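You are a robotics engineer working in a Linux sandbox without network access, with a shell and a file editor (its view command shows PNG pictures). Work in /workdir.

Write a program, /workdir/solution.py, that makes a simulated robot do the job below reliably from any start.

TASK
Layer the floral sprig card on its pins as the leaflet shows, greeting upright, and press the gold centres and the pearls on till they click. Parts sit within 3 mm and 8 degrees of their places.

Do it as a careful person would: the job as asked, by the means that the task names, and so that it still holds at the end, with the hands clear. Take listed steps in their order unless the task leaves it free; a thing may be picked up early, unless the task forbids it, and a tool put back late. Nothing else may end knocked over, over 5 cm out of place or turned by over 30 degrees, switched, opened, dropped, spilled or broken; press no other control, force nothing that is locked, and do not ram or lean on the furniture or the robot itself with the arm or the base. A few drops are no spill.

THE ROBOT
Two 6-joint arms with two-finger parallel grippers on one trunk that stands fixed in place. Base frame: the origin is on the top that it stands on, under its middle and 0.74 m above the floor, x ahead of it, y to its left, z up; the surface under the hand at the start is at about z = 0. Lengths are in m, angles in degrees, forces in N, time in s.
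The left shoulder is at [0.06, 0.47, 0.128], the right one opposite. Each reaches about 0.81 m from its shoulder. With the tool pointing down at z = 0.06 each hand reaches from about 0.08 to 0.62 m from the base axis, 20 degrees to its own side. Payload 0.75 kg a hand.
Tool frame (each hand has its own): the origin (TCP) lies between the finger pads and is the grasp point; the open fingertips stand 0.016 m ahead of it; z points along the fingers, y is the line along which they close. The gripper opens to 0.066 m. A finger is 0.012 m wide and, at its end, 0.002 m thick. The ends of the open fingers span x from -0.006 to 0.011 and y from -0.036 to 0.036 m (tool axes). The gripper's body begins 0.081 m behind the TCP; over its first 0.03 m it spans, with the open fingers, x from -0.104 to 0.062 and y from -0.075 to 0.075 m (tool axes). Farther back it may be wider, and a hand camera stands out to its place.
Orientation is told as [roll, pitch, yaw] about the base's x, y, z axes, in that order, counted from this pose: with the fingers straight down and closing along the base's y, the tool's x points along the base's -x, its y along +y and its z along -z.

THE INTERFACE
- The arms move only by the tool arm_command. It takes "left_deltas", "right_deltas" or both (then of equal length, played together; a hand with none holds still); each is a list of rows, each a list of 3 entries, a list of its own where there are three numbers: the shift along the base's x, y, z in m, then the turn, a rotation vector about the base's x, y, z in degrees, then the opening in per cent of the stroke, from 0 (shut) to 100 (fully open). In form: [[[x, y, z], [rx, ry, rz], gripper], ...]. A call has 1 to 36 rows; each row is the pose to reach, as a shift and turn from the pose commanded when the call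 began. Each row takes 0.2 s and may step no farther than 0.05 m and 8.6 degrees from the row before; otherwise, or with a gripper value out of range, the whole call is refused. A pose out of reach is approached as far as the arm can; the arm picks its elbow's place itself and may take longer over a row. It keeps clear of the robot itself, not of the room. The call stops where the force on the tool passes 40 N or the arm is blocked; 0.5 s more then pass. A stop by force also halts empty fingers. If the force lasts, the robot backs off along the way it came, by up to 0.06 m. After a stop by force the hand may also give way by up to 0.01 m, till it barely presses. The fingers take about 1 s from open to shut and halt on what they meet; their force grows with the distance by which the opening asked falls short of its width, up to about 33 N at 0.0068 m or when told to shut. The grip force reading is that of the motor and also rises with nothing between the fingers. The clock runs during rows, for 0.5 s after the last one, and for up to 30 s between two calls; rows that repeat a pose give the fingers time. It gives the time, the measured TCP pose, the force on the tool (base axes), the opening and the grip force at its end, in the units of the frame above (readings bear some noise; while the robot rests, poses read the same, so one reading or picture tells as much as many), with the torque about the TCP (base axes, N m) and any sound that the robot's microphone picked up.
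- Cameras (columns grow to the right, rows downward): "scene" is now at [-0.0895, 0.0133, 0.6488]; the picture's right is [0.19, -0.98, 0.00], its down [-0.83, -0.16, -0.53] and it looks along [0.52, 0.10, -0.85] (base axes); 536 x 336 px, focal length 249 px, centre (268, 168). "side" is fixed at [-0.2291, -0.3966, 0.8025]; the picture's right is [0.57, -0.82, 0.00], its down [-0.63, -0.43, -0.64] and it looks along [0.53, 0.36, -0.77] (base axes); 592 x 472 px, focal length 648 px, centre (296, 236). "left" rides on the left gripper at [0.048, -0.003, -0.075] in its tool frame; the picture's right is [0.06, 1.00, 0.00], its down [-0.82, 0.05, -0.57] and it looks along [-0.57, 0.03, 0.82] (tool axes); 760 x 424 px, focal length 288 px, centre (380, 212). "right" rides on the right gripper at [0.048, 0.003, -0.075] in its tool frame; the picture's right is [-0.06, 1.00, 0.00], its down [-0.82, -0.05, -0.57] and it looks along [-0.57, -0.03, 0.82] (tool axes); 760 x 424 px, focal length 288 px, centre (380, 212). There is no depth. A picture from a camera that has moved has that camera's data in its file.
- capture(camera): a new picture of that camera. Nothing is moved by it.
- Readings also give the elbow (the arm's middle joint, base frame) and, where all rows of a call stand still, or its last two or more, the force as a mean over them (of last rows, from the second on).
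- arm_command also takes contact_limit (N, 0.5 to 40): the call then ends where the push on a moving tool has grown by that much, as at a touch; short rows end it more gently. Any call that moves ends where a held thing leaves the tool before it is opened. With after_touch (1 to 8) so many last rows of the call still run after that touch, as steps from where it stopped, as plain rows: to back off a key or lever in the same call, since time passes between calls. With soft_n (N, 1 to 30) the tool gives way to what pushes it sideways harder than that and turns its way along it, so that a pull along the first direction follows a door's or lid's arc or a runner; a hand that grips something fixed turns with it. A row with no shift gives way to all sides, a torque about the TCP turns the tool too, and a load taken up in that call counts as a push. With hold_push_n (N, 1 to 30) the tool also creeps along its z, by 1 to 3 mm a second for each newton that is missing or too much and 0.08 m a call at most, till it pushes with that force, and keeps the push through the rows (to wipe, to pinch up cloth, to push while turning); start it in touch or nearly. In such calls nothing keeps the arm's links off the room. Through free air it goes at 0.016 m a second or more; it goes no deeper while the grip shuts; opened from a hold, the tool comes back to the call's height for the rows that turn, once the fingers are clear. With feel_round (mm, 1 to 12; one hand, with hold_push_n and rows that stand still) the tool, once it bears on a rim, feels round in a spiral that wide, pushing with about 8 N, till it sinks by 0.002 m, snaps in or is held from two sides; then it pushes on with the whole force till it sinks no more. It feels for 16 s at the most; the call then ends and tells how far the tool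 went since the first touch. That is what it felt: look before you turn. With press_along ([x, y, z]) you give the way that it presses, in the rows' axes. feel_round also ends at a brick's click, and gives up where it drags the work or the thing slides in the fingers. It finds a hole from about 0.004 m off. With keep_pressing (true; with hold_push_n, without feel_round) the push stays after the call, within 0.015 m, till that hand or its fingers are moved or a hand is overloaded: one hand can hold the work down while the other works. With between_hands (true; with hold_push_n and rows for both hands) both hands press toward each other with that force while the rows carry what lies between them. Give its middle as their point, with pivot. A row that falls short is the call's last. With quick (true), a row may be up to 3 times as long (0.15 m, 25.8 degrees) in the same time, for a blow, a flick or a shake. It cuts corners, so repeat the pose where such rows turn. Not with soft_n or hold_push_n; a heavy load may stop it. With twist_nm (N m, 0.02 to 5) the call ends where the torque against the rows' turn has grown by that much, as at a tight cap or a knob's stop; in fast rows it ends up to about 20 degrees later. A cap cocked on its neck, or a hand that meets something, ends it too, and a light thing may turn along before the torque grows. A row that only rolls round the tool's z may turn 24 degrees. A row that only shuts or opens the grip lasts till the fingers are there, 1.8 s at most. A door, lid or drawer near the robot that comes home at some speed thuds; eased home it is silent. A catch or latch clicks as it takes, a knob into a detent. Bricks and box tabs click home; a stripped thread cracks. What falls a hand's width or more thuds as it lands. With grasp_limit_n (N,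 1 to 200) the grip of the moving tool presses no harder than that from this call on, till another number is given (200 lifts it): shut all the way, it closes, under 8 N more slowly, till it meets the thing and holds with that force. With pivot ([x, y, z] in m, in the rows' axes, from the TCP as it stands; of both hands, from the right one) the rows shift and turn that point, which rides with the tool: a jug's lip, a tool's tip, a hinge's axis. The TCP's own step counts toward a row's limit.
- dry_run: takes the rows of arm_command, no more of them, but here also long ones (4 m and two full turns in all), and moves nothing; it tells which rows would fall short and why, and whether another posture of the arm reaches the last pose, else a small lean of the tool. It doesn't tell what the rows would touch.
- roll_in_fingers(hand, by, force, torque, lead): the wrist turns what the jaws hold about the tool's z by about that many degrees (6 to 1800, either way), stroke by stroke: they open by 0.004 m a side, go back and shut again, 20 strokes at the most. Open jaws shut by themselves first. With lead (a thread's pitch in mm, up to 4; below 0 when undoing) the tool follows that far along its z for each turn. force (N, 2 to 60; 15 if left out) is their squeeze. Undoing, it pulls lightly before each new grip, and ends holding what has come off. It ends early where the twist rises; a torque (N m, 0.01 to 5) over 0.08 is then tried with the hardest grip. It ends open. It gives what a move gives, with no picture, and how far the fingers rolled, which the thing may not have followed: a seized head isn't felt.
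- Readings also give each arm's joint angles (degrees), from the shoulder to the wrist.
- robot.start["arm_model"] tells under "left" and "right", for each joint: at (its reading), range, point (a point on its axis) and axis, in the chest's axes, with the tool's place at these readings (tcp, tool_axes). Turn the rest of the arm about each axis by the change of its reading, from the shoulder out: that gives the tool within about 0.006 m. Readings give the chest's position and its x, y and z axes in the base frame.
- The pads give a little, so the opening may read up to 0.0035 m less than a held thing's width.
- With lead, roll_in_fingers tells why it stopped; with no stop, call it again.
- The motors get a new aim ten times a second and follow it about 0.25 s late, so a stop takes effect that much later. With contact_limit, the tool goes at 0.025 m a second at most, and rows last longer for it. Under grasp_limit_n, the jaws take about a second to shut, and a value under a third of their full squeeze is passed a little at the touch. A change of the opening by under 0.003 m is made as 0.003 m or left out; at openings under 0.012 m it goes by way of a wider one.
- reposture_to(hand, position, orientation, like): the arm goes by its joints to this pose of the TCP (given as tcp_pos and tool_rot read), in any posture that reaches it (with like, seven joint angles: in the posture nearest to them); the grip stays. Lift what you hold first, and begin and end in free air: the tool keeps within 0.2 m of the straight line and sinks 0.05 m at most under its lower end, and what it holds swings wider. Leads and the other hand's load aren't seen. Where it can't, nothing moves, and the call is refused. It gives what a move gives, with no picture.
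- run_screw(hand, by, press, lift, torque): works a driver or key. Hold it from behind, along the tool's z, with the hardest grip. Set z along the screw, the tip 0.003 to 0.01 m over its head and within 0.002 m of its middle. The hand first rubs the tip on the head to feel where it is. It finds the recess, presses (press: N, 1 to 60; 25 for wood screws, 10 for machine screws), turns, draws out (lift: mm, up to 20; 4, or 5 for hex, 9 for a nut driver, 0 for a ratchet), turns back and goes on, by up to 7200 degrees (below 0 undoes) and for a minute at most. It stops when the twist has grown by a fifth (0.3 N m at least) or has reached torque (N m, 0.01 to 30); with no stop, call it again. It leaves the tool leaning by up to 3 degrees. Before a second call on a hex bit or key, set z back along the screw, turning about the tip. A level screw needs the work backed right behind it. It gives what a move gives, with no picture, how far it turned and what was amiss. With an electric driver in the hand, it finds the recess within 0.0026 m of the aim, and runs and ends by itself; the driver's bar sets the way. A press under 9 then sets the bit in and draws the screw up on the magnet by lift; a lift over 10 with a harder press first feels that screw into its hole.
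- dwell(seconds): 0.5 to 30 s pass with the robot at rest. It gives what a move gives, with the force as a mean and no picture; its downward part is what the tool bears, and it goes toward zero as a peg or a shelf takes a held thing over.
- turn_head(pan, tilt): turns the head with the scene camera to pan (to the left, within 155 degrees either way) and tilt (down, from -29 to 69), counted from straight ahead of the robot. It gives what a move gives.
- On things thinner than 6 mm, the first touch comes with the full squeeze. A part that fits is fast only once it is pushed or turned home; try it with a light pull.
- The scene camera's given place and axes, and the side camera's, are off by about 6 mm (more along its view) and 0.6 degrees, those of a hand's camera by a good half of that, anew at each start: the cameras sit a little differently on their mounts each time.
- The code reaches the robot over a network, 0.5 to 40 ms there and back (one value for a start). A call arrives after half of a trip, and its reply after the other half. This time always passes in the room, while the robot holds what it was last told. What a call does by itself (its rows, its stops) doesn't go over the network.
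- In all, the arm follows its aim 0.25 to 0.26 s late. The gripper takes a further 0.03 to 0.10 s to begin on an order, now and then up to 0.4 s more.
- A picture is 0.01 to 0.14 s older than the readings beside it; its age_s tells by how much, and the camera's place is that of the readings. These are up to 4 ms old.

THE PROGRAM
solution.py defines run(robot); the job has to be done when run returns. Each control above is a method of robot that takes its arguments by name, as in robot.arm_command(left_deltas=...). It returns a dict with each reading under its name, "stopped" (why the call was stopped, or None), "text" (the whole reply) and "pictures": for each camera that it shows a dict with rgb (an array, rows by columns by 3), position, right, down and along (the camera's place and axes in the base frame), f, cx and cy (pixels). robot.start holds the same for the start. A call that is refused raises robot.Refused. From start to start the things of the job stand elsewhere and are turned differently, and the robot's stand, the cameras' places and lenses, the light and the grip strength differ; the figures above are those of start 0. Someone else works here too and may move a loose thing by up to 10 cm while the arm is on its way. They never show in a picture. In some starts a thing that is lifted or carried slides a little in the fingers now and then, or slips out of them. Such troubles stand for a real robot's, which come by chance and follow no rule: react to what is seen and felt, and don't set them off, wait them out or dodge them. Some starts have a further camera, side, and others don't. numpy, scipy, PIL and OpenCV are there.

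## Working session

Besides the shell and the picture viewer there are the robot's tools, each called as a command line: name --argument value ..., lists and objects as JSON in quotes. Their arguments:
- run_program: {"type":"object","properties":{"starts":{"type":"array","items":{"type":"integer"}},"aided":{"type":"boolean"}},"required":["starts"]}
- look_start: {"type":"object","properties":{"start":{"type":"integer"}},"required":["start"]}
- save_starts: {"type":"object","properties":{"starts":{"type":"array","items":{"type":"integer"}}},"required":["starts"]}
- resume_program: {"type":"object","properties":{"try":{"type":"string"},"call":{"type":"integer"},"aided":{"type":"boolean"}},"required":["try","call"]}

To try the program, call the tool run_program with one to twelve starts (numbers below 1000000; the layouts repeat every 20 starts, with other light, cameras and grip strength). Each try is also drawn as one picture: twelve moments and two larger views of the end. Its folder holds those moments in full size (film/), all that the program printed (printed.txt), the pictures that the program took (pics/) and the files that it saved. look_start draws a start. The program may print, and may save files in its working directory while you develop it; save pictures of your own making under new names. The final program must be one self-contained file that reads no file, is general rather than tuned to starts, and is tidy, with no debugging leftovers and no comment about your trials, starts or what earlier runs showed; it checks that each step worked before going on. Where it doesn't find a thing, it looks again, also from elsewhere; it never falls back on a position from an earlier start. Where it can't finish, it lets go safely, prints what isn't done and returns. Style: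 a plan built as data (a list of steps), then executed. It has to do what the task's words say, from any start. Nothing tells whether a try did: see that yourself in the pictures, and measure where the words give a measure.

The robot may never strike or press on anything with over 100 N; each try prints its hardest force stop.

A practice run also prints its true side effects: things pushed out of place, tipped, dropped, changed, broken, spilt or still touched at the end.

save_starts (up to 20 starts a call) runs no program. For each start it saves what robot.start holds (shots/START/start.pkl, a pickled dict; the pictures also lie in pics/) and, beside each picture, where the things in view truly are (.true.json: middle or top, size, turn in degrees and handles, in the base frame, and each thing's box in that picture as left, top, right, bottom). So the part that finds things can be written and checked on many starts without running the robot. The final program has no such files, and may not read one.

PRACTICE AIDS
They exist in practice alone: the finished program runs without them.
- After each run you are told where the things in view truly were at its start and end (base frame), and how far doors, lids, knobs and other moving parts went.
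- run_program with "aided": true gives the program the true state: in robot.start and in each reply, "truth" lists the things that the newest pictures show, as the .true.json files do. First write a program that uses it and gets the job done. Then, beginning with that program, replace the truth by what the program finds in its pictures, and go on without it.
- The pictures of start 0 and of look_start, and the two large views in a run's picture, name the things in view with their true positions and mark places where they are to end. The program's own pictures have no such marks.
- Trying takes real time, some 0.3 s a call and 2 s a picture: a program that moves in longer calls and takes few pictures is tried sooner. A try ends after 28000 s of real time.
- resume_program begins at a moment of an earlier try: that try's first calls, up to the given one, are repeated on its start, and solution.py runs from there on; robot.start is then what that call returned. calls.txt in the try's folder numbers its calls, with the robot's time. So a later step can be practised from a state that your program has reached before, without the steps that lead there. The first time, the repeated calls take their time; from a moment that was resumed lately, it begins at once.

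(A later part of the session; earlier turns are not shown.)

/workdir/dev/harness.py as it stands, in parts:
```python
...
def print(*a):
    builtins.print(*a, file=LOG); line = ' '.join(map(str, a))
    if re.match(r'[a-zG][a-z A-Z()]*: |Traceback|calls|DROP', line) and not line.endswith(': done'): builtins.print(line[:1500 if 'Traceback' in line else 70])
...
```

run_program --starts '[500,501,502,503,504,505,506,507,508,509,510,511]'

```text
start 500: the program ran to its end; ended at 845 s after 666 calls; force stops 0; side effects: none; picture: runs/069_start500/film.png
truly, at the start (base frame, m): inked panel middle [0.198, 0.22, 0.024], turned -90.0 degrees; sprig stem middle [0.325, 0.223, 0.023], turned -90.0 degrees; leaf pair middle [0.343, -0.305, 0.022], turned -90.0 degrees; large pink blossom middle [0.255, -0.227, 0.026], turned -90.0 degrees; small pink blossom middle [0.167, -0.156, 0.025], turned -90.0 degrees; leaf pair middle [0.255, -0.305, 0.022], turned -90.0 degrees; large orange blossom middle [0.167, -0.227, 0.026], turned -90.0 degrees; small orange blossom middle [0.343, -0.156, 0.025], turned -90.0 degrees; leaf pair middle [0.167, -0.305, 0.022], turned -90.0 degrees; large yellow blossom middle [0.343, -0.227, 0.026], turned -90.0 degrees; small yellow blossom middle [0.255, -0.156, 0.025], turned -90.0 degrees; greeting banner middle [0.366, -0.01, 0.025], turned -90.0 degrees; gold flower centre middle [0.355, -0.097, 0.016], turned 70.0 degrees; gold flower centre middle [0.387, -0.114, 0.016], turned -179.0 degrees; gold flower centre middle [0.31, -0.01, 0.016], turned -90.0 degrees; white pearl middle [0.38, 0.124, 0.015], turned 123.0 degrees
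truly, at the end (base frame, m): inked panel middle [0.207, -0.01, 0.015], turned -90.0 degrees; sprig stem middle [0.208, -0.009, 0.018], turned -90.0 degrees; leaf pair middle [0.212, 0.033, 0.02], turned -161.0 degrees; large pink blossom middle [0.212, 0.032, 0.026], turned -89.0 degrees; small pink blossom middle [0.213, 0.032, 0.029], turned -53.0 degrees; leaf pair middle [0.228, -0.012, 0.02], turned 173.0 degrees; large orange blossom middle [0.228, -0.013, 0.026], turned -71.0 degrees; small orange blossom middle [0.228, -0.013, 0.029], turned -108.0 degrees; leaf pair middle [0.215, -0.056, 0.02], turned -25.0 degrees; large yellow blossom middle [0.216, -0.057, 0.026], turned -54.0 degrees; small yellow blossom middle [0.215, -0.057, 0.029], turned -89.0 degrees; greeting banner middle [0.165, -0.01, 0.019], turned -90.0 degrees; gold flower centre middle [0.228, -0.012, 0.036], turned 74.0 degrees; gold flower centre middle [0.212, 0.033, 0.036], turned 83.0 degrees; gold flower centre middle [0.215, -0.056, 0.036], turned -107.0 degrees; white pearl middle [0.165, 0.031, 0.027], turned 125.0 degrees
panel: done
stem: done
leaves (pink pin): done
leaves (orange pin): done
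leaves (yellow pin): done
large pink (pink pin): done
large orange (orange pin): done
large yellow (yellow pin): done
small pink (pink pin): done
small orange (orange pin): done
small yellow (yellow pin): done
angles of the layers (pink pin): done
angles of the layers (orange pin): done
angles of the layers (yellow pin): done
centre (pink pin): done
centre (orange pin): done
centre (yellow pin): done
banner: done
pearl (left pin): done
pearl (right pin): done

start 501: the program ran to its end; ended at 902 s after 706 calls; force stops 0; side effects: none; picture: runs/069_start501/film.png
truly, at the start (base frame, m): inked panel middle [0.198, 0.22, 0.024], turned -90.0 degrees; sprig stem middle [0.325, 0.223, 0.023], turned -90.0 degrees; leaf pair middle [0.343, -0.305, 0.022], turned -90.0 degrees; large pink blossom middle [0.255, -0.227, 0.026], turned -90.0 degrees; small pink blossom middle [0.167, -0.156, 0.025], turned -90.0 degrees; leaf pair middle [0.255, -0.305, 0.022], turned -90.0 degrees; large orange blossom middle [0.167, -0.227, 0.026], turned -90.0 degrees; small orange blossom middle [0.343, -0.156, 0.025], turned -90.0 degrees; leaf pair middle [0.167, -0.305, 0.022], turned -90.0 degrees; large yellow blossom middle [0.343, -0.227, 0.026], turned -90.0 degrees; small yellow blossom middle [0.255, -0.156, 0.025], turned -90.0 degrees; greeting banner middle [0.366, -0.01, 0.025], turned -90.0 degrees; gold flower centre middle [0.385, 0.162, 0.016], turned 162.0 degrees; gold flower centre middle [0.31, 0.04, 0.016], turned -90.0 degrees; gold flower centre middle [0.31, -0.01, 0.016], turned -90.0 degrees; white pearl middle [0.31, -0.06, 0.015], turned -90.0 degrees
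truly, at the end (base frame, m): inked panel middle [0.207, -0.01, 0.015], turned -90.0 degrees; sprig stem middle [0.208, -0.01, 0.018], turned -90.0 degrees; leaf pair middle [0.212, 0.032, 0.02], turned -162.0 degrees; large pink blossom middle [0.214, 0.032, 0.026], turned -18.0 degrees; small pink blossom middle [0.213, 0.032, 0.029], turned -55.0 degrees; leaf pair middle [0.228, -0.013, 0.02], turned 173.0 degrees; large orange blossom middle [0.228, -0.014, 0.026], turned -71.0 degrees; small orange blossom middle [0.229, -0.012, 0.029], turned 35.0 degrees; leaf pair middle [0.215, -0.057, 0.02], turned -26.0 degrees; large yellow blossom middle [0.216, -0.058, 0.026], turned -53.0 degrees; small yellow blossom middle [0.216, -0.057, 0.029], turned -17.0 degrees; greeting banner middle [0.165, -0.011, 0.019], turned -90.0 degrees; gold flower centre middle [0.212, 0.032, 0.036], turned 162.0 degrees; gold flower centre middle [0.228, -0.013, 0.036], turned -7.0 degrees; gold flower centre middle [0.215, -0.057, 0.036], turned -89.0 degrees; white pearl middle [0.165, -0.052, 0.027], turned -88.0 degrees
panel: done
stem: done
leaves (pink pin): done
leaves (orange pin): done
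leaves (yellow pin): done
large pink (pink pin): it is not in the fingers
large pink (pink pin): it is not in the fingers
large pink (pink pin): done
large orange (orange pin): done
large yellow (yellow pin): done
small pink (pink pin): done
small orange (orange pin): done
small yellow (yellow pin): done
angles of the layers (pink pin): done
angles of the layers (orange pin): done
angles of the layers (yellow pin): done
centre (pink pin): done
centre (orange pin): done
centre (yellow pin): done
banner: done
pearl (left pin): done
pearl (right pin): done

start 502: the program ran to its end; ended at 879 s after 677 calls; force stops 0; side effects: none; picture: runs/069_start502/film.png
truly, at the start (base frame, m): inked panel middle [0.248, 0.27, 0.024], turned -90.0 degrees; sprig stem middle [0.375, 0.273, 0.023], turned -90.0 degrees; leaf pair middle [0.393, -0.255, 0.022], turned -90.0 degrees; large pink blossom middle [0.305, -0.177, 0.026], turned -90.0 degrees; small pink blossom middle [0.217, -0.106, 0.025], turned -90.0 degrees; leaf pair middle [0.305, -0.255, 0.022], turned -90.0 degrees; large orange blossom middle [0.217, -0.177, 0.026], turned -90.0 degrees; small orange blossom middle [0.393, -0.106, 0.025], turned -90.0 degrees; leaf pair middle [0.217, -0.255, 0.022], turned -90.0 degrees; large yellow blossom middle [0.393, -0.177, 0.026], turned -90.0 degrees; small yellow blossom middle [0.305, -0.106, 0.025], turned -90.0 degrees; greeting banner middle [0.416, 0.04, 0.025], turned -90.0 degrees; gold flower centre middle [0.428, 0.217, 0.016], turned 35.0 degrees; gold flower centre middle [0.428, 0.182, 0.016], turned -104.0 degrees; gold flower centre middle [0.36, 0.04, 0.016], turned -90.0 degrees; white pearl middle [0.435, -0.185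, 0.015], turned 33.0 degrees
truly, at the end (base frame, m): inked panel middle [0.258, 0.041, 0.015], turned -90.0 degrees; sprig stem middle [0.258, 0.041, 0.018], turned -90.0 degrees; leaf pair middle [0.262, 0.083, 0.02], turned 18.0 degrees; large pink blossom middle [0.262, 0.082, 0.026], turned -90.0 degrees; small pink blossom middle [0.262, 0.083, 0.029], turned -126.0 degrees; leaf pair middle [0.278, 0.038, 0.02], turned -8.0 degrees; large orange blossom middle [0.279, 0.037, 0.026], turned -72.0 degrees; small orange blossom middle [0.278, 0.037, 0.029], turned -109.0 degrees; leaf pair middle [0.265, -0.006, 0.02], turned -25.0 degrees; large yellow blossom middle [0.266, -0.007, 0.026], turned -54.0 degrees; small yellow blossom middle [0.266, -0.007, 0.029], turned -90.0 degrees; greeting banner middle [0.215, 0.041, 0.019], turned -90.0 degrees; gold flower centre middle [0.278, 0.038, 0.036], turned 17.0 degrees; gold flower centre middle [0.262, 0.083, 0.036], turned -167.0 degrees; gold flower centre middle [0.265, -0.006, 0.036], turned -148.0 degrees; white pearl middle [0.215, -0.001, 0.027], turned -3.0 degrees
panel: done
stem: done
leaves (pink pin): done
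leaves (orange pin): done
leaves (yellow pin): done
large pink (pink pin): done
large orange (orange pin): done
large yellow (yellow pin): done
small pink (pink pin): done
small orange (orange pin): done
small yellow (yellow pin): done
angles of the layers (pink pin): done
angles of the layers (orange pin): done
angles of the layers (yellow pin): done
centre (pink pin): it is not where it was
centre (pink pin): it is not where it was
centre (pink pin): done
centre (orange pin): done
centre (yellow pin): done
banner: done
pearl (left pin): done
pearl (right pin): done

start 503: the program ran to its end; ended at 821 s after 642 calls; force stops 0; side effects: none; picture: runs/069_start503/film.png
truly, at the start (base frame, m): inked panel middle [0.198, 0.22, 0.024], turned -90.0 degrees; sprig stem middle [0.325, 0.223, 0.023], turned -90.0 degrees; leaf pair middle [0.343, -0.305, 0.022], turned -90.0 degrees; large pink blossom middle [0.255, -0.227, 0.026], turned -90.0 degrees; small pink blossom middle [0.167, -0.156, 0.025], turned -90.0 degrees; leaf pair middle [0.255, -0.305, 0.022], turned -90.0 degrees; large orange blossom middle [0.167, -0.227, 0.026], turned -90.0 degrees; small orange blossom middle [0.343, -0.156, 0.025], turned -90.0 degrees; leaf pair middle [0.167, -0.305, 0.022], turned -90.0 degrees; large yellow blossom middle [0.343, -0.227, 0.026], turned -90.0 degrees; small yellow blossom middle [0.255, -0.156, 0.025], turned -90.0 degrees; greeting banner middle [0.366, -0.01, 0.025], turned -90.0 degrees; gold flower centre middle [0.31, 0.09, 0.016], turned -90.0 degrees; gold flower centre middle [0.367, 0.114, 0.016], turned 158.0 degrees; gold flower centre middle [0.364, -0.09, 0.016], turned 161.0 degrees; white pearl middle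 [0.384, -0.061, 0.015], turned 115.0 degrees
truly, at the end (base frame, m): inked panel middle [0.207, -0.01, 0.015], turned -90.0 degrees; sprig stem middle [0.208, -0.009, 0.018], turned -90.0 degrees; leaf pair middle [0.212, 0.033, 0.02], turned -162.0 degrees; large pink blossom middle [0.211, 0.033, 0.026], turned -160.0 degrees; small pink blossom middle [0.212, 0.032, 0.029], turned -126.0 degrees; leaf pair middle [0.228, -0.013, 0.02], turned 172.0 degrees; large orange blossom middle [0.229, -0.014, 0.026], turned -72.0 degrees; small orange blossom middle [0.228, -0.013, 0.029], turned -109.0 degrees; leaf pair middle [0.215, -0.057, 0.02], turned -25.0 degrees; large yellow blossom middle [0.216, -0.057, 0.026], turned -53.0 degrees; small yellow blossom middle [0.215, -0.057, 0.029], turned -90.0 degrees; greeting banner middle [0.165, -0.011, 0.019], turned -90.0 degrees; gold flower centre middle [0.215, -0.056, 0.036], turned -126.0 degrees; gold flower centre middle [0.212, 0.033, 0.036], turned -142.0 degrees; gold flower centre middle [0.228, -0.012, 0.036], turned 142.0 degrees; white pearl middle [0.165, 0.031, 0.027], turned 76.0 degrees
panel: done
stem: done
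leaves (pink pin): done
leaves (orange pin): done
leaves (yellow pin): done
large pink (pink pin): done
large orange (orange pin): done
large yellow (yellow pin): done
small pink (pink pin): done
small orange (orange pin): done
small yellow (yellow pin): done
angles of the layers (pink pin): done
angles of the layers (orange pin): done
angles of the layers (yellow pin): done
centre (pink pin): done
centre (orange pin): done
centre (yellow pin): done
banner: done
pearl (left pin): done
pearl (right pin): done

start 504: the program ran to its end; ended at 903 s after 725 calls; force stops 0; side effects: none; picture: runs/069_start504/film.png
truly, at the start (base frame, m): inked panel middle [0.248, 0.27, 0.024], turned -90.0 degrees; sprig stem middle [0.375, 0.273, 0.023], turned -90.0 degrees; leaf pair middle [0.393, -0.255, 0.022], turned -90.0 degrees; large pink blossom middle [0.305, -0.177, 0.026], turned -90.0 degrees; small pink blossom middle [0.217, -0.106, 0.025], turned -90.0 degrees; leaf pair middle [0.305, -0.255, 0.022], turned -90.0 degrees; large orange blossom middle [0.217, -0.177, 0.026], turned -90.0 degrees; small orange blossom middle [0.393, -0.106, 0.025], turned -90.0 degrees; leaf pair middle [0.217, -0.255, 0.022], turned -90.0 degrees; large yellow blossom middle [0.393, -0.177, 0.026], turned -90.0 degrees; small yellow blossom middle [0.305, -0.106, 0.025], turned -90.0 degrees; greeting banner middle [0.416, 0.04, 0.025], turned -90.0 degrees; gold flower centre middle [0.423, 0.183, 0.016], turned 65.0 degrees; gold flower centre middle [0.438, -0.103, 0.016], turned 100.0 degrees; gold flower centre middle [0.412, 0.15, 0.016], turned -116.0 degrees; white pearl middle [0.357, 0.007, 0.015], turned -170.0 degrees
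truly, at the end (base frame, m): inked panel middle [0.257, 0.041, 0.015], turned -90.0 degrees; sprig stem middle [0.258, 0.041, 0.018], turned -90.0 degrees; leaf pair middle [0.262, 0.083, 0.02], turned 19.0 degrees; large pink blossom middle [0.263, 0.082, 0.026], turned -90.0 degrees; small pink blossom middle [0.263, 0.083, 0.029], turned -54.0 degrees; leaf pair middle [0.278, 0.038, 0.02], turned -6.0 degrees; large orange blossom middle [0.279, 0.037, 0.026], turned -69.0 degrees; small orange blossom middle [0.279, 0.038, 0.029], turned -33.0 degrees; leaf pair middle [0.265, -0.006, 0.02], turned 155.0 degrees; large yellow blossom middle [0.266, -0.006, 0.026], turned -55.0 degrees; small yellow blossom middle [0.266, -0.006, 0.029], turned -87.0 degrees; greeting banner middle [0.215, 0.041, 0.019], turned -90.0 degrees; gold flower centre middle [0.279, 0.038, 0.036], turned 87.0 degrees; gold flower centre middle [0.263, 0.083, 0.036], turned 143.0 degrees; gold flower centre middle [0.266, -0.006, 0.036], turned -154.0 degrees; white pearl middle [0.216, -0.001, 0.027], turned -162.0 degrees
panel: done
stem: done
leaves (pink pin): done
leaves (orange pin): done
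leaves (yellow pin): done
large pink (pink pin): done
large orange (orange pin): done
large yellow (yellow pin): it missed its pins
large yellow (yellow pin): done
small pink (pink pin): done
small orange (orange pin): done
small yellow (yellow pin): done
angles of the layers (pink pin): done
angles of the layers (orange pin): done
angles of the layers (yellow pin): done
centre (pink pin): done
centre (orange pin): done
centre (yellow pin): done
banner: done
pearl (left pin): done
pearl (right pin): done

start 505: the program ran to its end; ended at 988 s after 742 calls; force stops 0; side effects: none; picture: runs/069_start505/film.png
truly, at the start (base frame, m): inked panel middle [0.298, 0.22, 0.024], turned -90.0 degrees; sprig stem middle [0.425, 0.223, 0.023], turned -90.0 degrees; leaf pair middle [0.443, -0.305, 0.022], turned -90.0 degrees; large pink blossom middle [0.355, -0.227, 0.026], turned -90.0 degrees; small pink blossom middle [0.267, -0.156, 0.025], turned -90.0 degrees; leaf pair middle [0.355, -0.305, 0.022], turned -90.0 degrees; large orange blossom middle [0.267, -0.227, 0.026], turned -90.0 degrees; small orange blossom middle [0.443, -0.156, 0.025], turned -90.0 degrees; leaf pair middle [0.267, -0.305, 0.022], turned -90.0 degrees; large yellow blossom middle [0.443, -0.227, 0.026], turned -90.0 degrees; small yellow blossom middle [0.355, -0.156, 0.025], turned -90.0 degrees; greeting banner middle [0.466, -0.01, 0.025], turned -90.0 degrees; gold flower centre middle [0.476, 0.102, 0.016], turned 167.0 degrees; gold flower centre middle [0.41, 0.04, 0.016], turned -90.0 degrees; gold flower centre middle [0.41, -0.01, 0.016], turned -90.0 degrees; white pearl middle [0.471, -0.108, 0.015], turned 172.0 degrees
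truly, at the end (base frame, m): inked panel middle [0.307, -0.01, 0.015], turned -91.0 degrees; sprig stem middle [0.308, -0.009, 0.018], turned -90.0 degrees; leaf pair middle [0.312, 0.033, 0.02], turned -162.0 degrees; large pink blossom middle [0.312, 0.031, 0.026], turned -90.0 degrees; small pink blossom middle [0.313, 0.032, 0.029], turned -53.0 degrees; leaf pair middle [0.328, -0.013, 0.02], turned 172.0 degrees; large orange blossom middle [0.329, -0.012, 0.026], turned -1.0 degrees; small orange blossom middle [0.328, -0.013, 0.029], turned -109.0 degrees; leaf pair middle [0.315, -0.057, 0.02], turned 155.0 degrees; large yellow blossom middle [0.316, -0.058, 0.026], turned -56.0 degrees; small yellow blossom middle [0.315, -0.057, 0.029], turned -90.0 degrees; greeting banner middle [0.265, -0.011, 0.019], turned -90.0 degrees; gold flower centre middle [0.312, 0.033, 0.036], turned 161.0 degrees; gold flower centre middle [0.315, -0.056, 0.036], turned -127.0 degrees; gold flower centre middle [0.328, -0.012, 0.036], turned -163.0 degrees; white pearl middle [0.265, 0.031, 0.027], turned 118.0 degrees
panel: done
stem: done
leaves (pink pin): done
leaves (orange pin): done
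leaves (yellow pin): done
large pink (pink pin): done
large orange (orange pin): done
large yellow (yellow pin): done
small pink (pink pin): it missed its pins
small pink (pink pin): done
small orange (orange pin): done
small yellow (yellow pin): done
angles of the layers (pink pin): done
angles of the layers (orange pin): done
angles of the layers (yellow pin): done
centre (pink pin): it is not where it was
centre (pink pin): done
centre (orange pin): done
centre (yellow pin): done
banner: done
pearl (left pin): done
pearl (right pin): done

start 506: the program ran to its end; ended at 1061 s after 809 calls; force stops 0; side effects: none; picture: runs/069_start506/film.png
truly, at the start (base frame, m): inked panel middle [0.198, 0.22, 0.024], turned -90.0 degrees; sprig stem middle [0.325, 0.223, 0.023], turned -90.0 degrees; leaf pair middle [0.343, -0.305, 0.022], turned -90.0 degrees; large pink blossom middle [0.255, -0.227, 0.026], turned -90.0 degrees; small pink blossom middle [0.167, -0.156, 0.025], turned -90.0 degrees; leaf pair middle [0.255, -0.305, 0.022], turned -90.0 degrees; large orange blossom middle [0.167, -0.227, 0.026], turned -90.0 degrees; small orange blossom middle [0.343, -0.156, 0.025], turned -90.0 degrees; leaf pair middle [0.167, -0.305, 0.022], turned -90.0 degrees; large yellow blossom middle [0.343, -0.227, 0.026], turned -90.0 degrees; small yellow blossom middle [0.255, -0.156, 0.025], turned -90.0 degrees; greeting banner middle [0.366, -0.01, 0.025], turned -90.0 degrees; gold flower centre middle [0.31, 0.09, 0.016], turned -90.0 degrees; gold flower centre middle [0.351, -0.101, 0.016], turned 83.0 degrees; gold flower centre middle [0.385, 0.18, 0.016], turned -133.0 degrees; white pearl middle [0.366, 0.06, 0.015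], turned 29.0 degrees
truly, at the end (base frame, m): inked panel middle [0.207, -0.01, 0.015], turned -90.0 degrees; sprig stem middle [0.208, -0.01, 0.018], turned -90.0 degrees; leaf pair middle [0.212, 0.033, 0.02], turned -161.0 degrees; large pink blossom middle [0.212, 0.032, 0.026], turned -89.0 degrees; small pink blossom middle [0.213, 0.032, 0.029], turned -53.0 degrees; leaf pair middle [0.228, -0.013, 0.02], turned 173.0 degrees; large orange blossom middle [0.228, -0.013, 0.026], turned -71.0 degrees; small orange blossom middle [0.227, -0.013, 0.029], turned -109.0 degrees; leaf pair middle [0.216, -0.057, 0.02], turned -25.0 degrees; large yellow blossom middle [0.214, -0.058, 0.026], turned -126.0 degrees; small yellow blossom middle [0.215, -0.058, 0.029], turned -89.0 degrees; greeting banner middle [0.165, -0.011, 0.019], turned -90.0 degrees; gold flower centre middle [0.215, -0.057, 0.036], turned 19.0 degrees; gold flower centre middle [0.228, -0.013, 0.036], turned 86.0 degrees; gold flower centre middle [0.212, 0.032, 0.036], turned -54.0 degrees; white pearl middle [0.165, -0.052, 0.027], turned 108.0 degrees
panel: done
stem: done
leaves (pink pin): done
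leaves (orange pin): done
leaves (yellow pin): done
large pink (pink pin): it has to be taken anew
large pink (pink pin): done
large orange (orange pin): done
large yellow (yellow pin): it is not on its pins
large yellow (yellow pin): it has to be taken anew
large yellow (yellow pin): done
small pink (pink pin): done
small orange (orange pin): done
small yellow (yellow pin): done
angles of the layers (pink pin): done
angles of the layers (orange pin): done
angles of the layers (yellow pin): done
centre (pink pin): done
centre (orange pin): done
centre (yellow pin): it is not where it was
centre (yellow pin): done
banner: done
pearl (left pin): done
pearl (right pin): done

start 507: the program ran to its end; ended at 1037 s after 800 calls; force stops 0; side effects: none; picture: runs/069_start507/film.png
truly, at the start (base frame, m): inked panel middle [0.248, 0.27, 0.024], turned -90.0 degrees; sprig stem middle [0.375, 0.273, 0.023], turned -90.0 degrees; leaf pair middle [0.393, -0.255, 0.022], turned -90.0 degrees; large pink blossom middle [0.305, -0.177, 0.026], turned -90.0 degrees; small pink blossom middle [0.217, -0.106, 0.025], turned -90.0 degrees; leaf pair middle [0.305, -0.255, 0.022], turned -90.0 degrees; large orange blossom middle [0.217, -0.177, 0.026], turned -90.0 degrees; small orange blossom middle [0.393, -0.106, 0.025], turned -90.0 degrees; leaf pair middle [0.217, -0.255, 0.022], turned -90.0 degrees; large yellow blossom middle [0.393, -0.177, 0.026], turned -90.0 degrees; small yellow blossom middle [0.305, -0.106, 0.025], turned -90.0 degrees; greeting banner middle [0.416, 0.04, 0.025], turned -90.0 degrees; gold flower centre middle [0.426, 0.154, 0.016], turned -171.0 degrees; gold flower centre middle [0.376, 0.005, 0.016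], turned 119.0 degrees; gold flower centre middle [0.398, -0.04, 0.016], turned -2.0 degrees; white pearl middle [0.428, -0.089, 0.015], turned 160.0 degrees
truly, at the end (base frame, m): inked panel middle [0.257, 0.04, 0.015], turned -90.0 degrees; sprig stem middle [0.258, 0.04, 0.018], turned -90.0 degrees; leaf pair middle [0.262, 0.083, 0.02], turned 19.0 degrees; large pink blossom middle [0.262, 0.081, 0.026], turned -88.0 degrees; small pink blossom middle [0.262, 0.083, 0.029], turned 91.0 degrees; leaf pair middle [0.278, 0.038, 0.02], turned -8.0 degrees; large orange blossom middle [0.278, 0.036, 0.026], turned -71.0 degrees; small orange blossom middle [0.279, 0.037, 0.029], turned -36.0 degrees; leaf pair middle [0.265, -0.007, 0.02], turned 155.0 degrees; large yellow blossom middle [0.266, -0.008, 0.026], turned -56.0 degrees; small yellow blossom middle [0.264, -0.007, 0.029], turned -162.0 degrees; greeting banner middle [0.215, 0.04, 0.019], turned -90.0 degrees; gold flower centre middle [0.262, 0.083, 0.036], turned -152.0 degrees; gold flower centre middle [0.265, -0.006, 0.036], turned 75.0 degrees; gold flower centre middle [0.278, 0.038, 0.036], turned -19.0 degrees; white pearl middle [0.215, -0.001, 0.027], turned 164.0 degrees
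panel: done
stem: done
leaves (pink pin): done
leaves (orange pin): done
leaves (yellow pin): done
large pink (pink pin): done
large orange (orange pin): done
large yellow (yellow pin): done
small pink (pink pin): it missed its pins
small pink (pink pin): it missed its pins
small pink (pink pin): it missed its pins
small pink (pink pin): it has to be taken anew
small pink (pink pin): done
small orange (orange pin): done
small yellow (yellow pin): done
angles of the layers (pink pin): done
angles of the layers (orange pin): done
angles of the layers (yellow pin): done
centre (pink pin): done
centre (orange pin): done
centre (yellow pin): done
banner: done
pearl (left pin): done
pearl (right pin): done

start 508: the program ran to its end; ended at 858 s after 674 calls; force stops 0; side effects: none; picture: runs/069_start508/film.png
truly, at the start (base frame, m): inked panel middle [0.148, 0.22, 0.024], turned -90.0 degrees; sprig stem middle [0.275, 0.223, 0.023], turned -90.0 degrees; leaf pair middle [0.293, -0.305, 0.022], turned -90.0 degrees; large pink blossom middle [0.205, -0.227, 0.026], turned -90.0 degrees; small pink blossom middle [0.117, -0.156, 0.025], turned -90.0 degrees; leaf pair middle [0.205, -0.305, 0.022], turned -90.0 degrees; large orange blossom middle [0.117, -0.227, 0.026], turned -90.0 degrees; small orange blossom middle [0.293, -0.156, 0.025], turned -90.0 degrees; leaf pair middle [0.117, -0.305, 0.022], turned -90.0 degrees; large yellow blossom middle [0.293, -0.227, 0.026], turned -90.0 degrees; small yellow blossom middle [0.205, -0.156, 0.025], turned -90.0 degrees; greeting banner middle [0.316, -0.01, 0.025], turned -90.0 degrees; gold flower centre middle [0.26, 0.09, 0.016], turned -90.0 degrees; gold flower centre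 middle [0.314, 0.077, 0.016], turned -137.0 degrees; gold flower centre middle [0.326, -0.098, 0.016], turned 10.0 degrees; white pearl middle [0.334, -0.05, 0.015], turned 33.0 degrees
truly, at the end (base frame, m): inked panel middle [0.157, -0.01, 0.015], turned -90.0 degrees; sprig stem middle [0.158, -0.01, 0.018], turned -90.0 degrees; leaf pair middle [0.163, 0.032, 0.02], turned -162.0 degrees; large pink blossom middle [0.163, 0.032, 0.026], turned -90.0 degrees; small pink blossom middle [0.162, 0.032, 0.029], turned -126.0 degrees; leaf pair middle [0.179, -0.013, 0.02], turned 172.0 degrees; large orange blossom middle [0.179, -0.013, 0.026], turned -70.0 degrees; small orange blossom middle [0.178, -0.013, 0.029], turned -107.0 degrees; leaf pair middle [0.165, -0.056, 0.02], turned -25.0 degrees; large yellow blossom middle [0.166, -0.058, 0.026], turned -56.0 degrees; small yellow blossom middle [0.166, -0.057, 0.029], turned -90.0 degrees; greeting banner middle [0.116, -0.011, 0.019], turned -90.0 degrees; gold flower centre middle [0.166, -0.056, 0.036], turned -105.0 degrees; gold flower centre middle [0.179, -0.012, 0.036], turned 170.0 degrees; gold flower centre middle [0.163, 0.033, 0.036], turned -7.0 degrees; white pearl middle [0.116, 0.031, 0.027], turned -125.0 degrees
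panel: done
stem: done
leaves (pink pin): done
leaves (orange pin): done
leaves (yellow pin): done
large pink (pink pin): done
large orange (orange pin): done
large yellow (yellow pin): done
small pink (pink pin): done
small orange (orange pin): done
small yellow (yellow pin): done
angles of the layers (pink pin): done
angles of the layers (orange pin): done
angles of the layers (yellow pin): done
centre (pink pin): done
centre (orange pin): done
centre (yellow pin): done
banner: done
pearl (left pin): done
pearl (right pin): done

start 509: the program ran to its end; ended at 826 s after 670 calls; force stops 0; side effects: none; picture: runs/069_start509/film.png
truly, at the start (base frame, m): inked panel middle [0.148, 0.22, 0.024], turned -90.0 degrees; sprig stem middle [0.275, 0.223, 0.023], turned -90.0 degrees; leaf pair middle [0.293, -0.305, 0.022], turned -90.0 degrees; large pink blossom middle [0.205, -0.227, 0.026], turned -90.0 degrees; small pink blossom middle [0.117, -0.156, 0.025], turned -90.0 degrees; leaf pair middle [0.205, -0.305, 0.022], turned -90.0 degrees; large orange blossom middle [0.117, -0.227, 0.026], turned -90.0 degrees; small orange blossom middle [0.293, -0.156, 0.025], turned -90.0 degrees; leaf pair middle [0.117, -0.305, 0.022], turned -90.0 degrees; large yellow blossom middle [0.293, -0.227, 0.026], turned -90.0 degrees; small yellow blossom middle [0.205, -0.156, 0.025], turned -90.0 degrees; greeting banner middle [0.316, -0.01, 0.025], turned -90.0 degrees; gold flower centre middle [0.318, -0.093, 0.016], turned 10.0 degrees; gold flower centre middle [0.26, 0.04, 0.016], turned -90.0 degrees; gold flower centre middle [0.326, 0.094, 0.016], turned -4.0 degrees; white pearl middle [0.26, -0.06, 0.015], turned -90.0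 degrees
truly, at the end (base frame, m): inked panel middle [0.157, -0.011, 0.015], turned -90.0 degrees; sprig stem middle [0.158, -0.01, 0.018], turned -90.0 degrees; leaf pair middle [0.162, 0.032, 0.02], turned -162.0 degrees; large pink blossom middle [0.161, 0.032, 0.026], turned -161.0 degrees; small pink blossom middle [0.163, 0.031, 0.029], turned -53.0 degrees; leaf pair middle [0.178, -0.013, 0.02], turned 173.0 degrees; large orange blossom middle [0.179, -0.014, 0.026], turned -71.0 degrees; small orange blossom middle [0.179, -0.013, 0.029], turned -35.0 degrees; leaf pair middle [0.165, -0.057, 0.02], turned -26.0 degrees; large yellow blossom middle [0.166, -0.057, 0.026], turned -55.0 degrees; small yellow blossom middle [0.166, -0.058, 0.029], turned -89.0 degrees; greeting banner middle [0.115, -0.011, 0.019], turned -90.0 degrees; gold flower centre middle [0.178, -0.013, 0.036], turned 36.0 degrees; gold flower centre middle [0.165, -0.057, 0.036], turned -106.0 degrees; gold flower centre middle [0.162, 0.032, 0.036], turned -59.0 degrees; white pearl middle [0.115, -0.052, 0.027], turned -67.0 degrees
panel: done
stem: done
leaves (pink pin): done
leaves (orange pin): done
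leaves (yellow pin): done
large pink (pink pin): it missed its pins
large pink (pink pin): done
large orange (orange pin): done
large yellow (yellow pin): done
small pink (pink pin): done
small orange (orange pin): done
small yellow (yellow pin): done
angles of the layers (pink pin): done
angles of the layers (orange pin): done
angles of the layers (yellow pin): done
centre (pink pin): done
centre (orange pin): done
centre (yellow pin): done
banner: done
pearl (left pin): done
pearl (right pin): done

start 510: the program ran to its end; ended at 920 s after 699 calls; force stops 0; side effects: none; picture: runs/069_start510/film.png
truly, at the start (base frame, m): inked panel middle [0.248, 0.22, 0.024], turned -90.0 degrees; sprig stem middle [0.375, 0.223, 0.023], turned -90.0 degrees; leaf pair middle [0.393, -0.305, 0.022], turned -90.0 degrees; large pink blossom middle [0.305, -0.227, 0.026], turned -90.0 degrees; small pink blossom middle [0.217, -0.156, 0.025], turned -90.0 degrees; leaf pair middle [0.305, -0.305, 0.022], turned -90.0 degrees; large orange blossom middle [0.217, -0.227, 0.026], turned -90.0 degrees; small orange blossom middle [0.393, -0.156, 0.025], turned -90.0 degrees; leaf pair middle [0.217, -0.305, 0.022], turned -90.0 degrees; large yellow blossom middle [0.393, -0.227, 0.026], turned -90.0 degrees; small yellow blossom middle [0.305, -0.156, 0.025], turned -90.0 degrees; greeting banner middle [0.416, -0.01, 0.025], turned -90.0 degrees; gold flower centre middle [0.392, -0.11, 0.016], turned 36.0 degrees; gold flower centre middle [0.36, 0.04, 0.016], turned -90.0 degrees; gold flower centre middle [0.353, -0.048, 0.016], turned 127.0 degrees; white pearl middle [0.411, 0.084, 0.015], turned 68.0 degrees
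truly, at the end (base frame, m): inked panel middle [0.257, -0.01, 0.015], turned -90.0 degrees; sprig stem middle [0.258, -0.01, 0.018], turned -90.0 degrees; leaf pair middle [0.262, 0.033, 0.02], turned -162.0 degrees; large pink blossom middle [0.262, 0.031, 0.026], turned -90.0 degrees; small pink blossom middle [0.263, 0.033, 0.029], turned 19.0 degrees; leaf pair middle [0.278, -0.013, 0.02], turned 172.0 degrees; large orange blossom middle [0.279, -0.014, 0.026], turned -71.0 degrees; small orange blossom middle [0.278, -0.013, 0.029], turned -108.0 degrees; leaf pair middle [0.265, -0.056, 0.02], turned 155.0 degrees; large yellow blossom middle [0.266, -0.057, 0.026], turned -55.0 degrees; small yellow blossom middle [0.265, -0.057, 0.029], turned -89.0 degrees; greeting banner middle [0.215, -0.011, 0.019], turned -90.0 degrees; gold flower centre middle [0.262, 0.033, 0.036], turned 77.0 degrees; gold flower centre middle [0.278, -0.012, 0.036], turned -127.0 degrees; gold flower centre middle [0.265, -0.056, 0.036], turned 168.0 degrees; white pearl middle [0.215, 0.031, 0.027], turned 51.0 degrees
panel: done
stem: the left arm was stopped: stopped in row 15 (left hand): the held thing left the tool; the commanded pose is now the measured one
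stem: done
leaves (pink pin): done
leaves (orange pin): done
leaves (yellow pin): done
large pink (pink pin): done
large orange (orange pin): done
large yellow (yellow pin): done
small pink (pink pin): done
small orange (orange pin): done
small yellow (yellow pin): done
angles of the layers (pink pin): done
angles of the layers (orange pin): done
angles of the layers (yellow pin): done
centre (pink pin): done
centre (orange pin): done
centre (yellow pin): done
banner: done
pearl (left pin): done
pearl (right pin): done

start 511: the program ran to its end; ended at 816 s after 644 calls; force stops 0; side effects: none; picture: runs/069_start511/film.png
truly, at the start (base frame, m): inked panel middle [0.198, 0.22, 0.024], turned -90.0 degrees; sprig stem middle [0.325, 0.223, 0.023], turned -90.0 degrees; leaf pair middle [0.343, -0.305, 0.022], turned -90.0 degrees; large pink blossom middle [0.255, -0.227, 0.026], turned -90.0 degrees; small pink blossom middle [0.167, -0.156, 0.025], turned -90.0 degrees; leaf pair middle [0.255, -0.305, 0.022], turned -90.0 degrees; large orange blossom middle [0.167, -0.227, 0.026], turned -90.0 degrees; small orange blossom middle [0.343, -0.156, 0.025], turned -90.0 degrees; leaf pair middle [0.167, -0.305, 0.022], turned -90.0 degrees; large yellow blossom middle [0.343, -0.227, 0.026], turned -90.0 degrees; small yellow blossom middle [0.255, -0.156, 0.025], turned -90.0 degrees; greeting banner middle [0.366, -0.01, 0.025], turned -90.0 degrees; gold flower centre middle [0.375, -0.115, 0.016], turned -25.0 degrees; gold flower centre middle [0.382, 0.123, 0.016], turned 42.0 degrees; gold flower centre middle [0.31, -0.01, 0.016], turned -90.0 degrees; white pearl middle [0.371, 0.055, 0.015], turned 69.0 degrees
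truly, at the end (base frame, m): inked panel middle [0.207, -0.01, 0.015], turned -90.0 degrees; sprig stem middle [0.208, -0.009, 0.018], turned -90.0 degrees; leaf pair middle [0.212, 0.034, 0.02], turned -161.0 degrees; large pink blossom middle [0.212, 0.032, 0.026], turned -89.0 degrees; small pink blossom middle [0.213, 0.033, 0.029], turned -53.0 degrees; leaf pair middle [0.229, -0.012, 0.02], turned 172.0 degrees; large orange blossom middle [0.228, -0.012, 0.026], turned -71.0 degrees; small orange blossom middle [0.228, -0.012, 0.029], turned -105.0 degrees; leaf pair middle [0.215, -0.056, 0.02], turned -26.0 degrees; large yellow blossom middle [0.216, -0.056, 0.026], turned -53.0 degrees; small yellow blossom middle [0.215, -0.056, 0.029], turned -89.0 degrees; greeting banner middle [0.165, -0.01, 0.019], turned -90.0 degrees; gold flower centre middle [0.228, -0.012, 0.036], turned -41.0 degrees; gold flower centre middle [0.212, 0.033, 0.036], turned 145.0 degrees; gold flower centre middle [0.215, -0.056, 0.036], turned -48.0 degrees; white pearl middle [0.165, 0.031, 0.027], turned -101.0 degrees
panel: done
stem: done
leaves (pink pin): done
leaves (orange pin): done
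leaves (yellow pin): done
large pink (pink pin): done
large orange (orange pin): done
large yellow (yellow pin): done
small pink (pink pin): done
small orange (orange pin): done
small yellow (yellow pin): done
angles of the layers (pink pin): done
angles of the layers (orange pin): done
angles of the layers (yellow pin): done
centre (pink pin): done
centre (orange pin): done
centre (yellow pin): done
banner: done
pearl (left pin): done
pearl (right pin): done
```

```bash
cd /workdir; cat src/[a-z]_*.py | cmp - solution.py && echo "solution.py = final build"; cmp solution.py runs/069_start500/solution.py && echo same-as-run; cp solution.py dev/solution_069.py; ls runs/069_start500 runs/069_start500/film; ls runs/069_start500/pics | tail -4; head -5 runs/069_start500/calls.txt; for d in runs/069_*; do echo $d $(grep -c -i -E "snap|click" $d/calls.txt) $(grep -c -i thud $d/calls.txt) $(grep -c -i "left the tool" $d/calls.txt); done; cat /tmp/mon.py
```

```text
solution.py = final build
same-as-run
runs/069_start500:
calls.txt
film
film.png
pics
printed.txt
solution.py

runs/069_start500/film:
00_0s.png
01_32s.png
02_70s.png
03_108s.png
04_156s.png
05_219s.png
06_277s.png
07_381s.png
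08_523s.png
09_648s.png
10_757s.png
11_845s.png
703_right.json
703_right.png
709_right.json
709_right.png
1 3.2 s arm_command
2 4.0 s reposture_to
3 6.7 s arm_command
4 7.5 s reposture_to
5 8.6 s turn_head
runs/069_start500 0 0 0
runs/069_start501 0 0 0
runs/069_start502 0 0 0
runs/069_start503 0 0 0
runs/069_start504 0 0 0
runs/069_start505 0 0 0
runs/069_start506 0 0 0
runs/069_start507 0 0 0
runs/069_start508 0 0 0
runs/069_start509 0 0 0
runs/069_start510 0 0 0
runs/069_start511 0 0 0
import cv2,numpy as np,glob,sys
run=sys.argv[1]
caps=[int(l.split()[0]) for l in open(f'runs/{run}/calls.txt') if l.split()[3]=='capture']
P=[p for p in sorted(glob.glob(f'runs/{run}/pics/*.png')) if '/000_' not in p]
assert len(P)==len(caps)
F=dict(zip(caps,P)); ims=[]
for c in map(int,sys.argv[2:]):
    im=cv2.imread(F[c])[40:340,170:590].copy(); cv2.putText(im,str(c),(5,22),0,.8,(0,0,255),2); ims.append(im)
while len(ims)%4: ims.append(0*ims[0])
cv2.imwrite('v/mon.png',np.vstack([np.hstack(ims[i:i+4]) for i in range(0,len(ims),4)])); print('ok')
```

View /workdir/runs/069_start501/film.png

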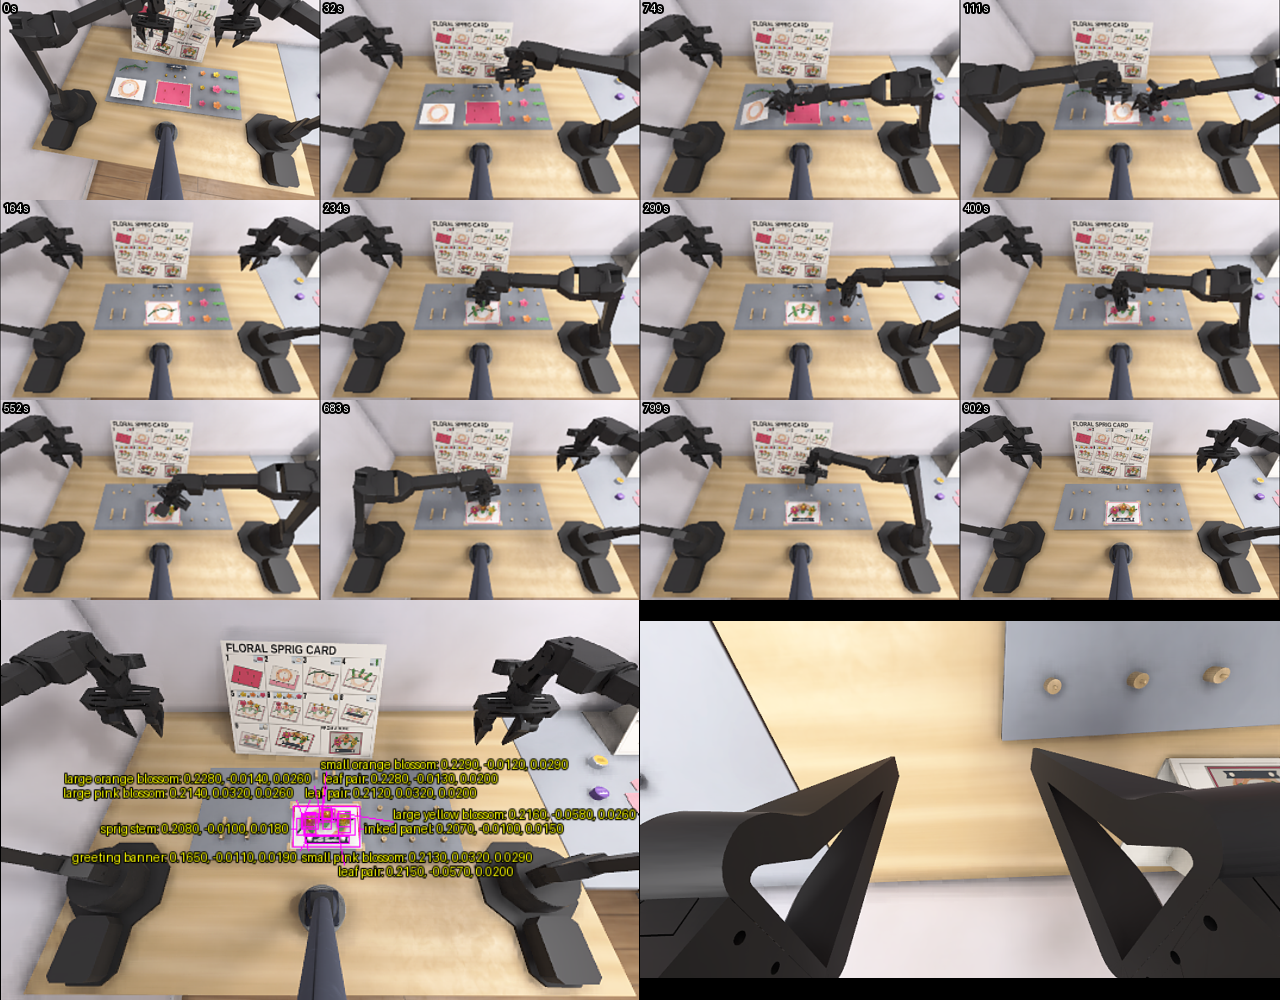

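```bash
cd /workdir; cat > /tmp/endm.py <<'EOF'
import cv2,numpy as np,glob,sys
runs=sorted(glob.glob(sys.argv[1])); ims=[]; ends=[]
for r in runs:
    P=sorted(glob.glob(r+'/pics/*.png'))
    im=cv2.resize(cv2.imread(P[-1]),None,fx=.62,fy=.62,interpolation=cv2.INTER_AREA); cv2.putText(im,r[-3:],(5,22),0,.8,(0,0,255),2); ims.append(im)
    f=cv2.imread(sorted(glob.glob(r+'/film/*.png'))[-1]); hsv=cv2.cvtColor(f,cv2.COLOR_BGR2HSV)
    h,w=f.shape[:2]; m=((hsv[...,1]>110)&((hsv[...,0]>160)|(hsv[...,0]<4))); m[:int(.42*h)]=0; m[:,:int(.3*w)]=0; m[:,int(.7*w):]=0
    y,x=np.nonzero(m); cx,cy=int((np.percentile(x,2)+np.percentile(x,98))/2),int((np.percentile(y,2)+np.percentile(y,98))/2)
    c=cv2.resize(f[cy-30:cy+30,cx-44:cx+44],None,fx=4.2,fy=4.2,interpolation=cv2.INTER_CUBIC); cv2.putText(c,r[-3:],(5,22),0,.8,(0,0,255),2); ends.append(c)
for name,L,n in (('hand',ims,3),('end',ends,4)):
    while len(L)%n: L.append(0*L[0])
    cv2.imwrite(f'v/last_{name}.png',np.vstack([np.hstack(L[i:i+n]) for i in range(0,len(L),n)]))
print('ok')
EOF
python3 /tmp/endm.py 'runs/069_*'; for s in 501 506 510; do echo == $s; awk '$4=="capture"{printf "%s(%s) ",$1,int($2)}' runs/069_start$s/calls.txt | cut -c1-900; echo; done
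```

```text
ok
== 501
6(8) 8(12) 11(15) 13(19) 15(21) 17(25) 20(31) 23(34) 25(38) 27(40) 29(44) 32(50) 35(58) 37(60) 39(61) 53(90) 56(94) 61(100) 62(100) 64(101) 68(104) 74(120) 76(126) 79(129) 88(139) 90(143) 92(145) 98(152) 100(153) 106(159) 109(168) 112(171) 121(181) 123(188) 126(191) 132(198) 134(199) 136(200) 141(205) 143(210) 146(213) 154(223) 156(230) 159(232) 165(240) 167(241) 169(242) 175(248) 177(253) 180(257) 188(264) 190(269) 192(271) 194(272) 196(273) 202(278) 204(283) 207(286) 215(296) 216(296) 219(302) 220(302) 226(310) 228(312) 230(318) 233(321) 241(330) 244(335) 247(338) 254(347) 256(348) 263(355) 265(359) 268(362) 277(373) 280(378) 283(380) 290(390) 297(398) 299(399) 301(400) 306(405) 308(409) 311(411) 320(421) 322(424) 324(426) 326(427) 328(428) 333(433) 335(436) 338(439) 346(449) 348(454) 351(457) 356(462) 361(467) 363(471) 366(473) 376(485) 378(492) 382(497) 389(506) 392(509) 394(510) 399

== 506
6(8) 8(12) 11(15) 13(19) 15(21) 17(25) 20(31) 23(34) 25(38) 27(40) 29(44) 32(50) 35(58) 37(60) 39(61) 50(87) 53(90) 62(102) 70(113) 72(114) 76(117) 82(133) 84(139) 87(142) 95(150) 97(154) 100(157) 104(162) 106(163) 108(164) 110(165) 116(170) 119(180) 122(183) 132(195) 134(201) 137(204) 144(213) 150(218) 152(224) 155(226) 164(238) 166(245) 169(248) 176(256) 183(263) 185(268) 188(272) 198(283) 200(287) 202(289) 208(296) 210(297) 216(302) 218(307) 221(310) 233(324) 236(330) 247(343) 249(345) 251(351) 254(354) 263(363) 267(369) 271(374) 273(375) 275(376) 282(382) 284(387) 287(389) 295(398) 298(403) 300(405) 303(407) 305(408) 311(414) 313(417) 316(420) 326(432) 328(435) 332(440) 335(443) 337(444) 344(450) 346(452) 349(455) 351(457) 353(468) 356(471) 367(483) 369(489) 380(503) 382(504) 384(509) 387(512) 397(523) 399(526) 404(532) 411(540) 413(541) 415(542) 421(548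) 423(551) 426(554) 436(566) 4

== 510
6(8) 8(12) 11(15) 13(19) 15(21) 17(25) 20(31) 23(34) 25(38) 27(40) 29(44) 32(50) 35(58) 37(59) 39(60) 50(87) 53(90) 59(98) 60(98) 62(99) 70(106) 76(121) 78(127) 81(130) 89(139) 91(143) 100(154) 102(156) 104(162) 106(163) 111(180) 115(194) 117(196) 119(201) 122(203) 136(218) 138(220) 141(223) 148(233) 155(242) 157(243) 163(248) 166(259) 169(261) 178(271) 180(278) 184(282) 186(283) 191(288) 193(293) 196(296) 203(304) 205(311) 208(314) 210(315) 212(316) 218(321) 220(327) 223(331) 230(338) 232(345) 235(348) 237(349) 239(350) 245(356) 247(362) 250(365) 259(376) 262(381) 268(388) 270(389) 272(390) 274(391) 280(396) 282(400) 285(403) 293(412) 296(417) 300(421) 305(427) 307(428) 313(433) 315(437) 318(440) 326(448) 328(452) 332(457) 336(461) 338(462) 343(466) 345(470) 348(473) 356(481) 358(488) 362(492) 364(493) 366(494) 368(495) 374(501) 376(509) 379(512) 388(522) 390(525) 393(529) 400(538) 402(
```

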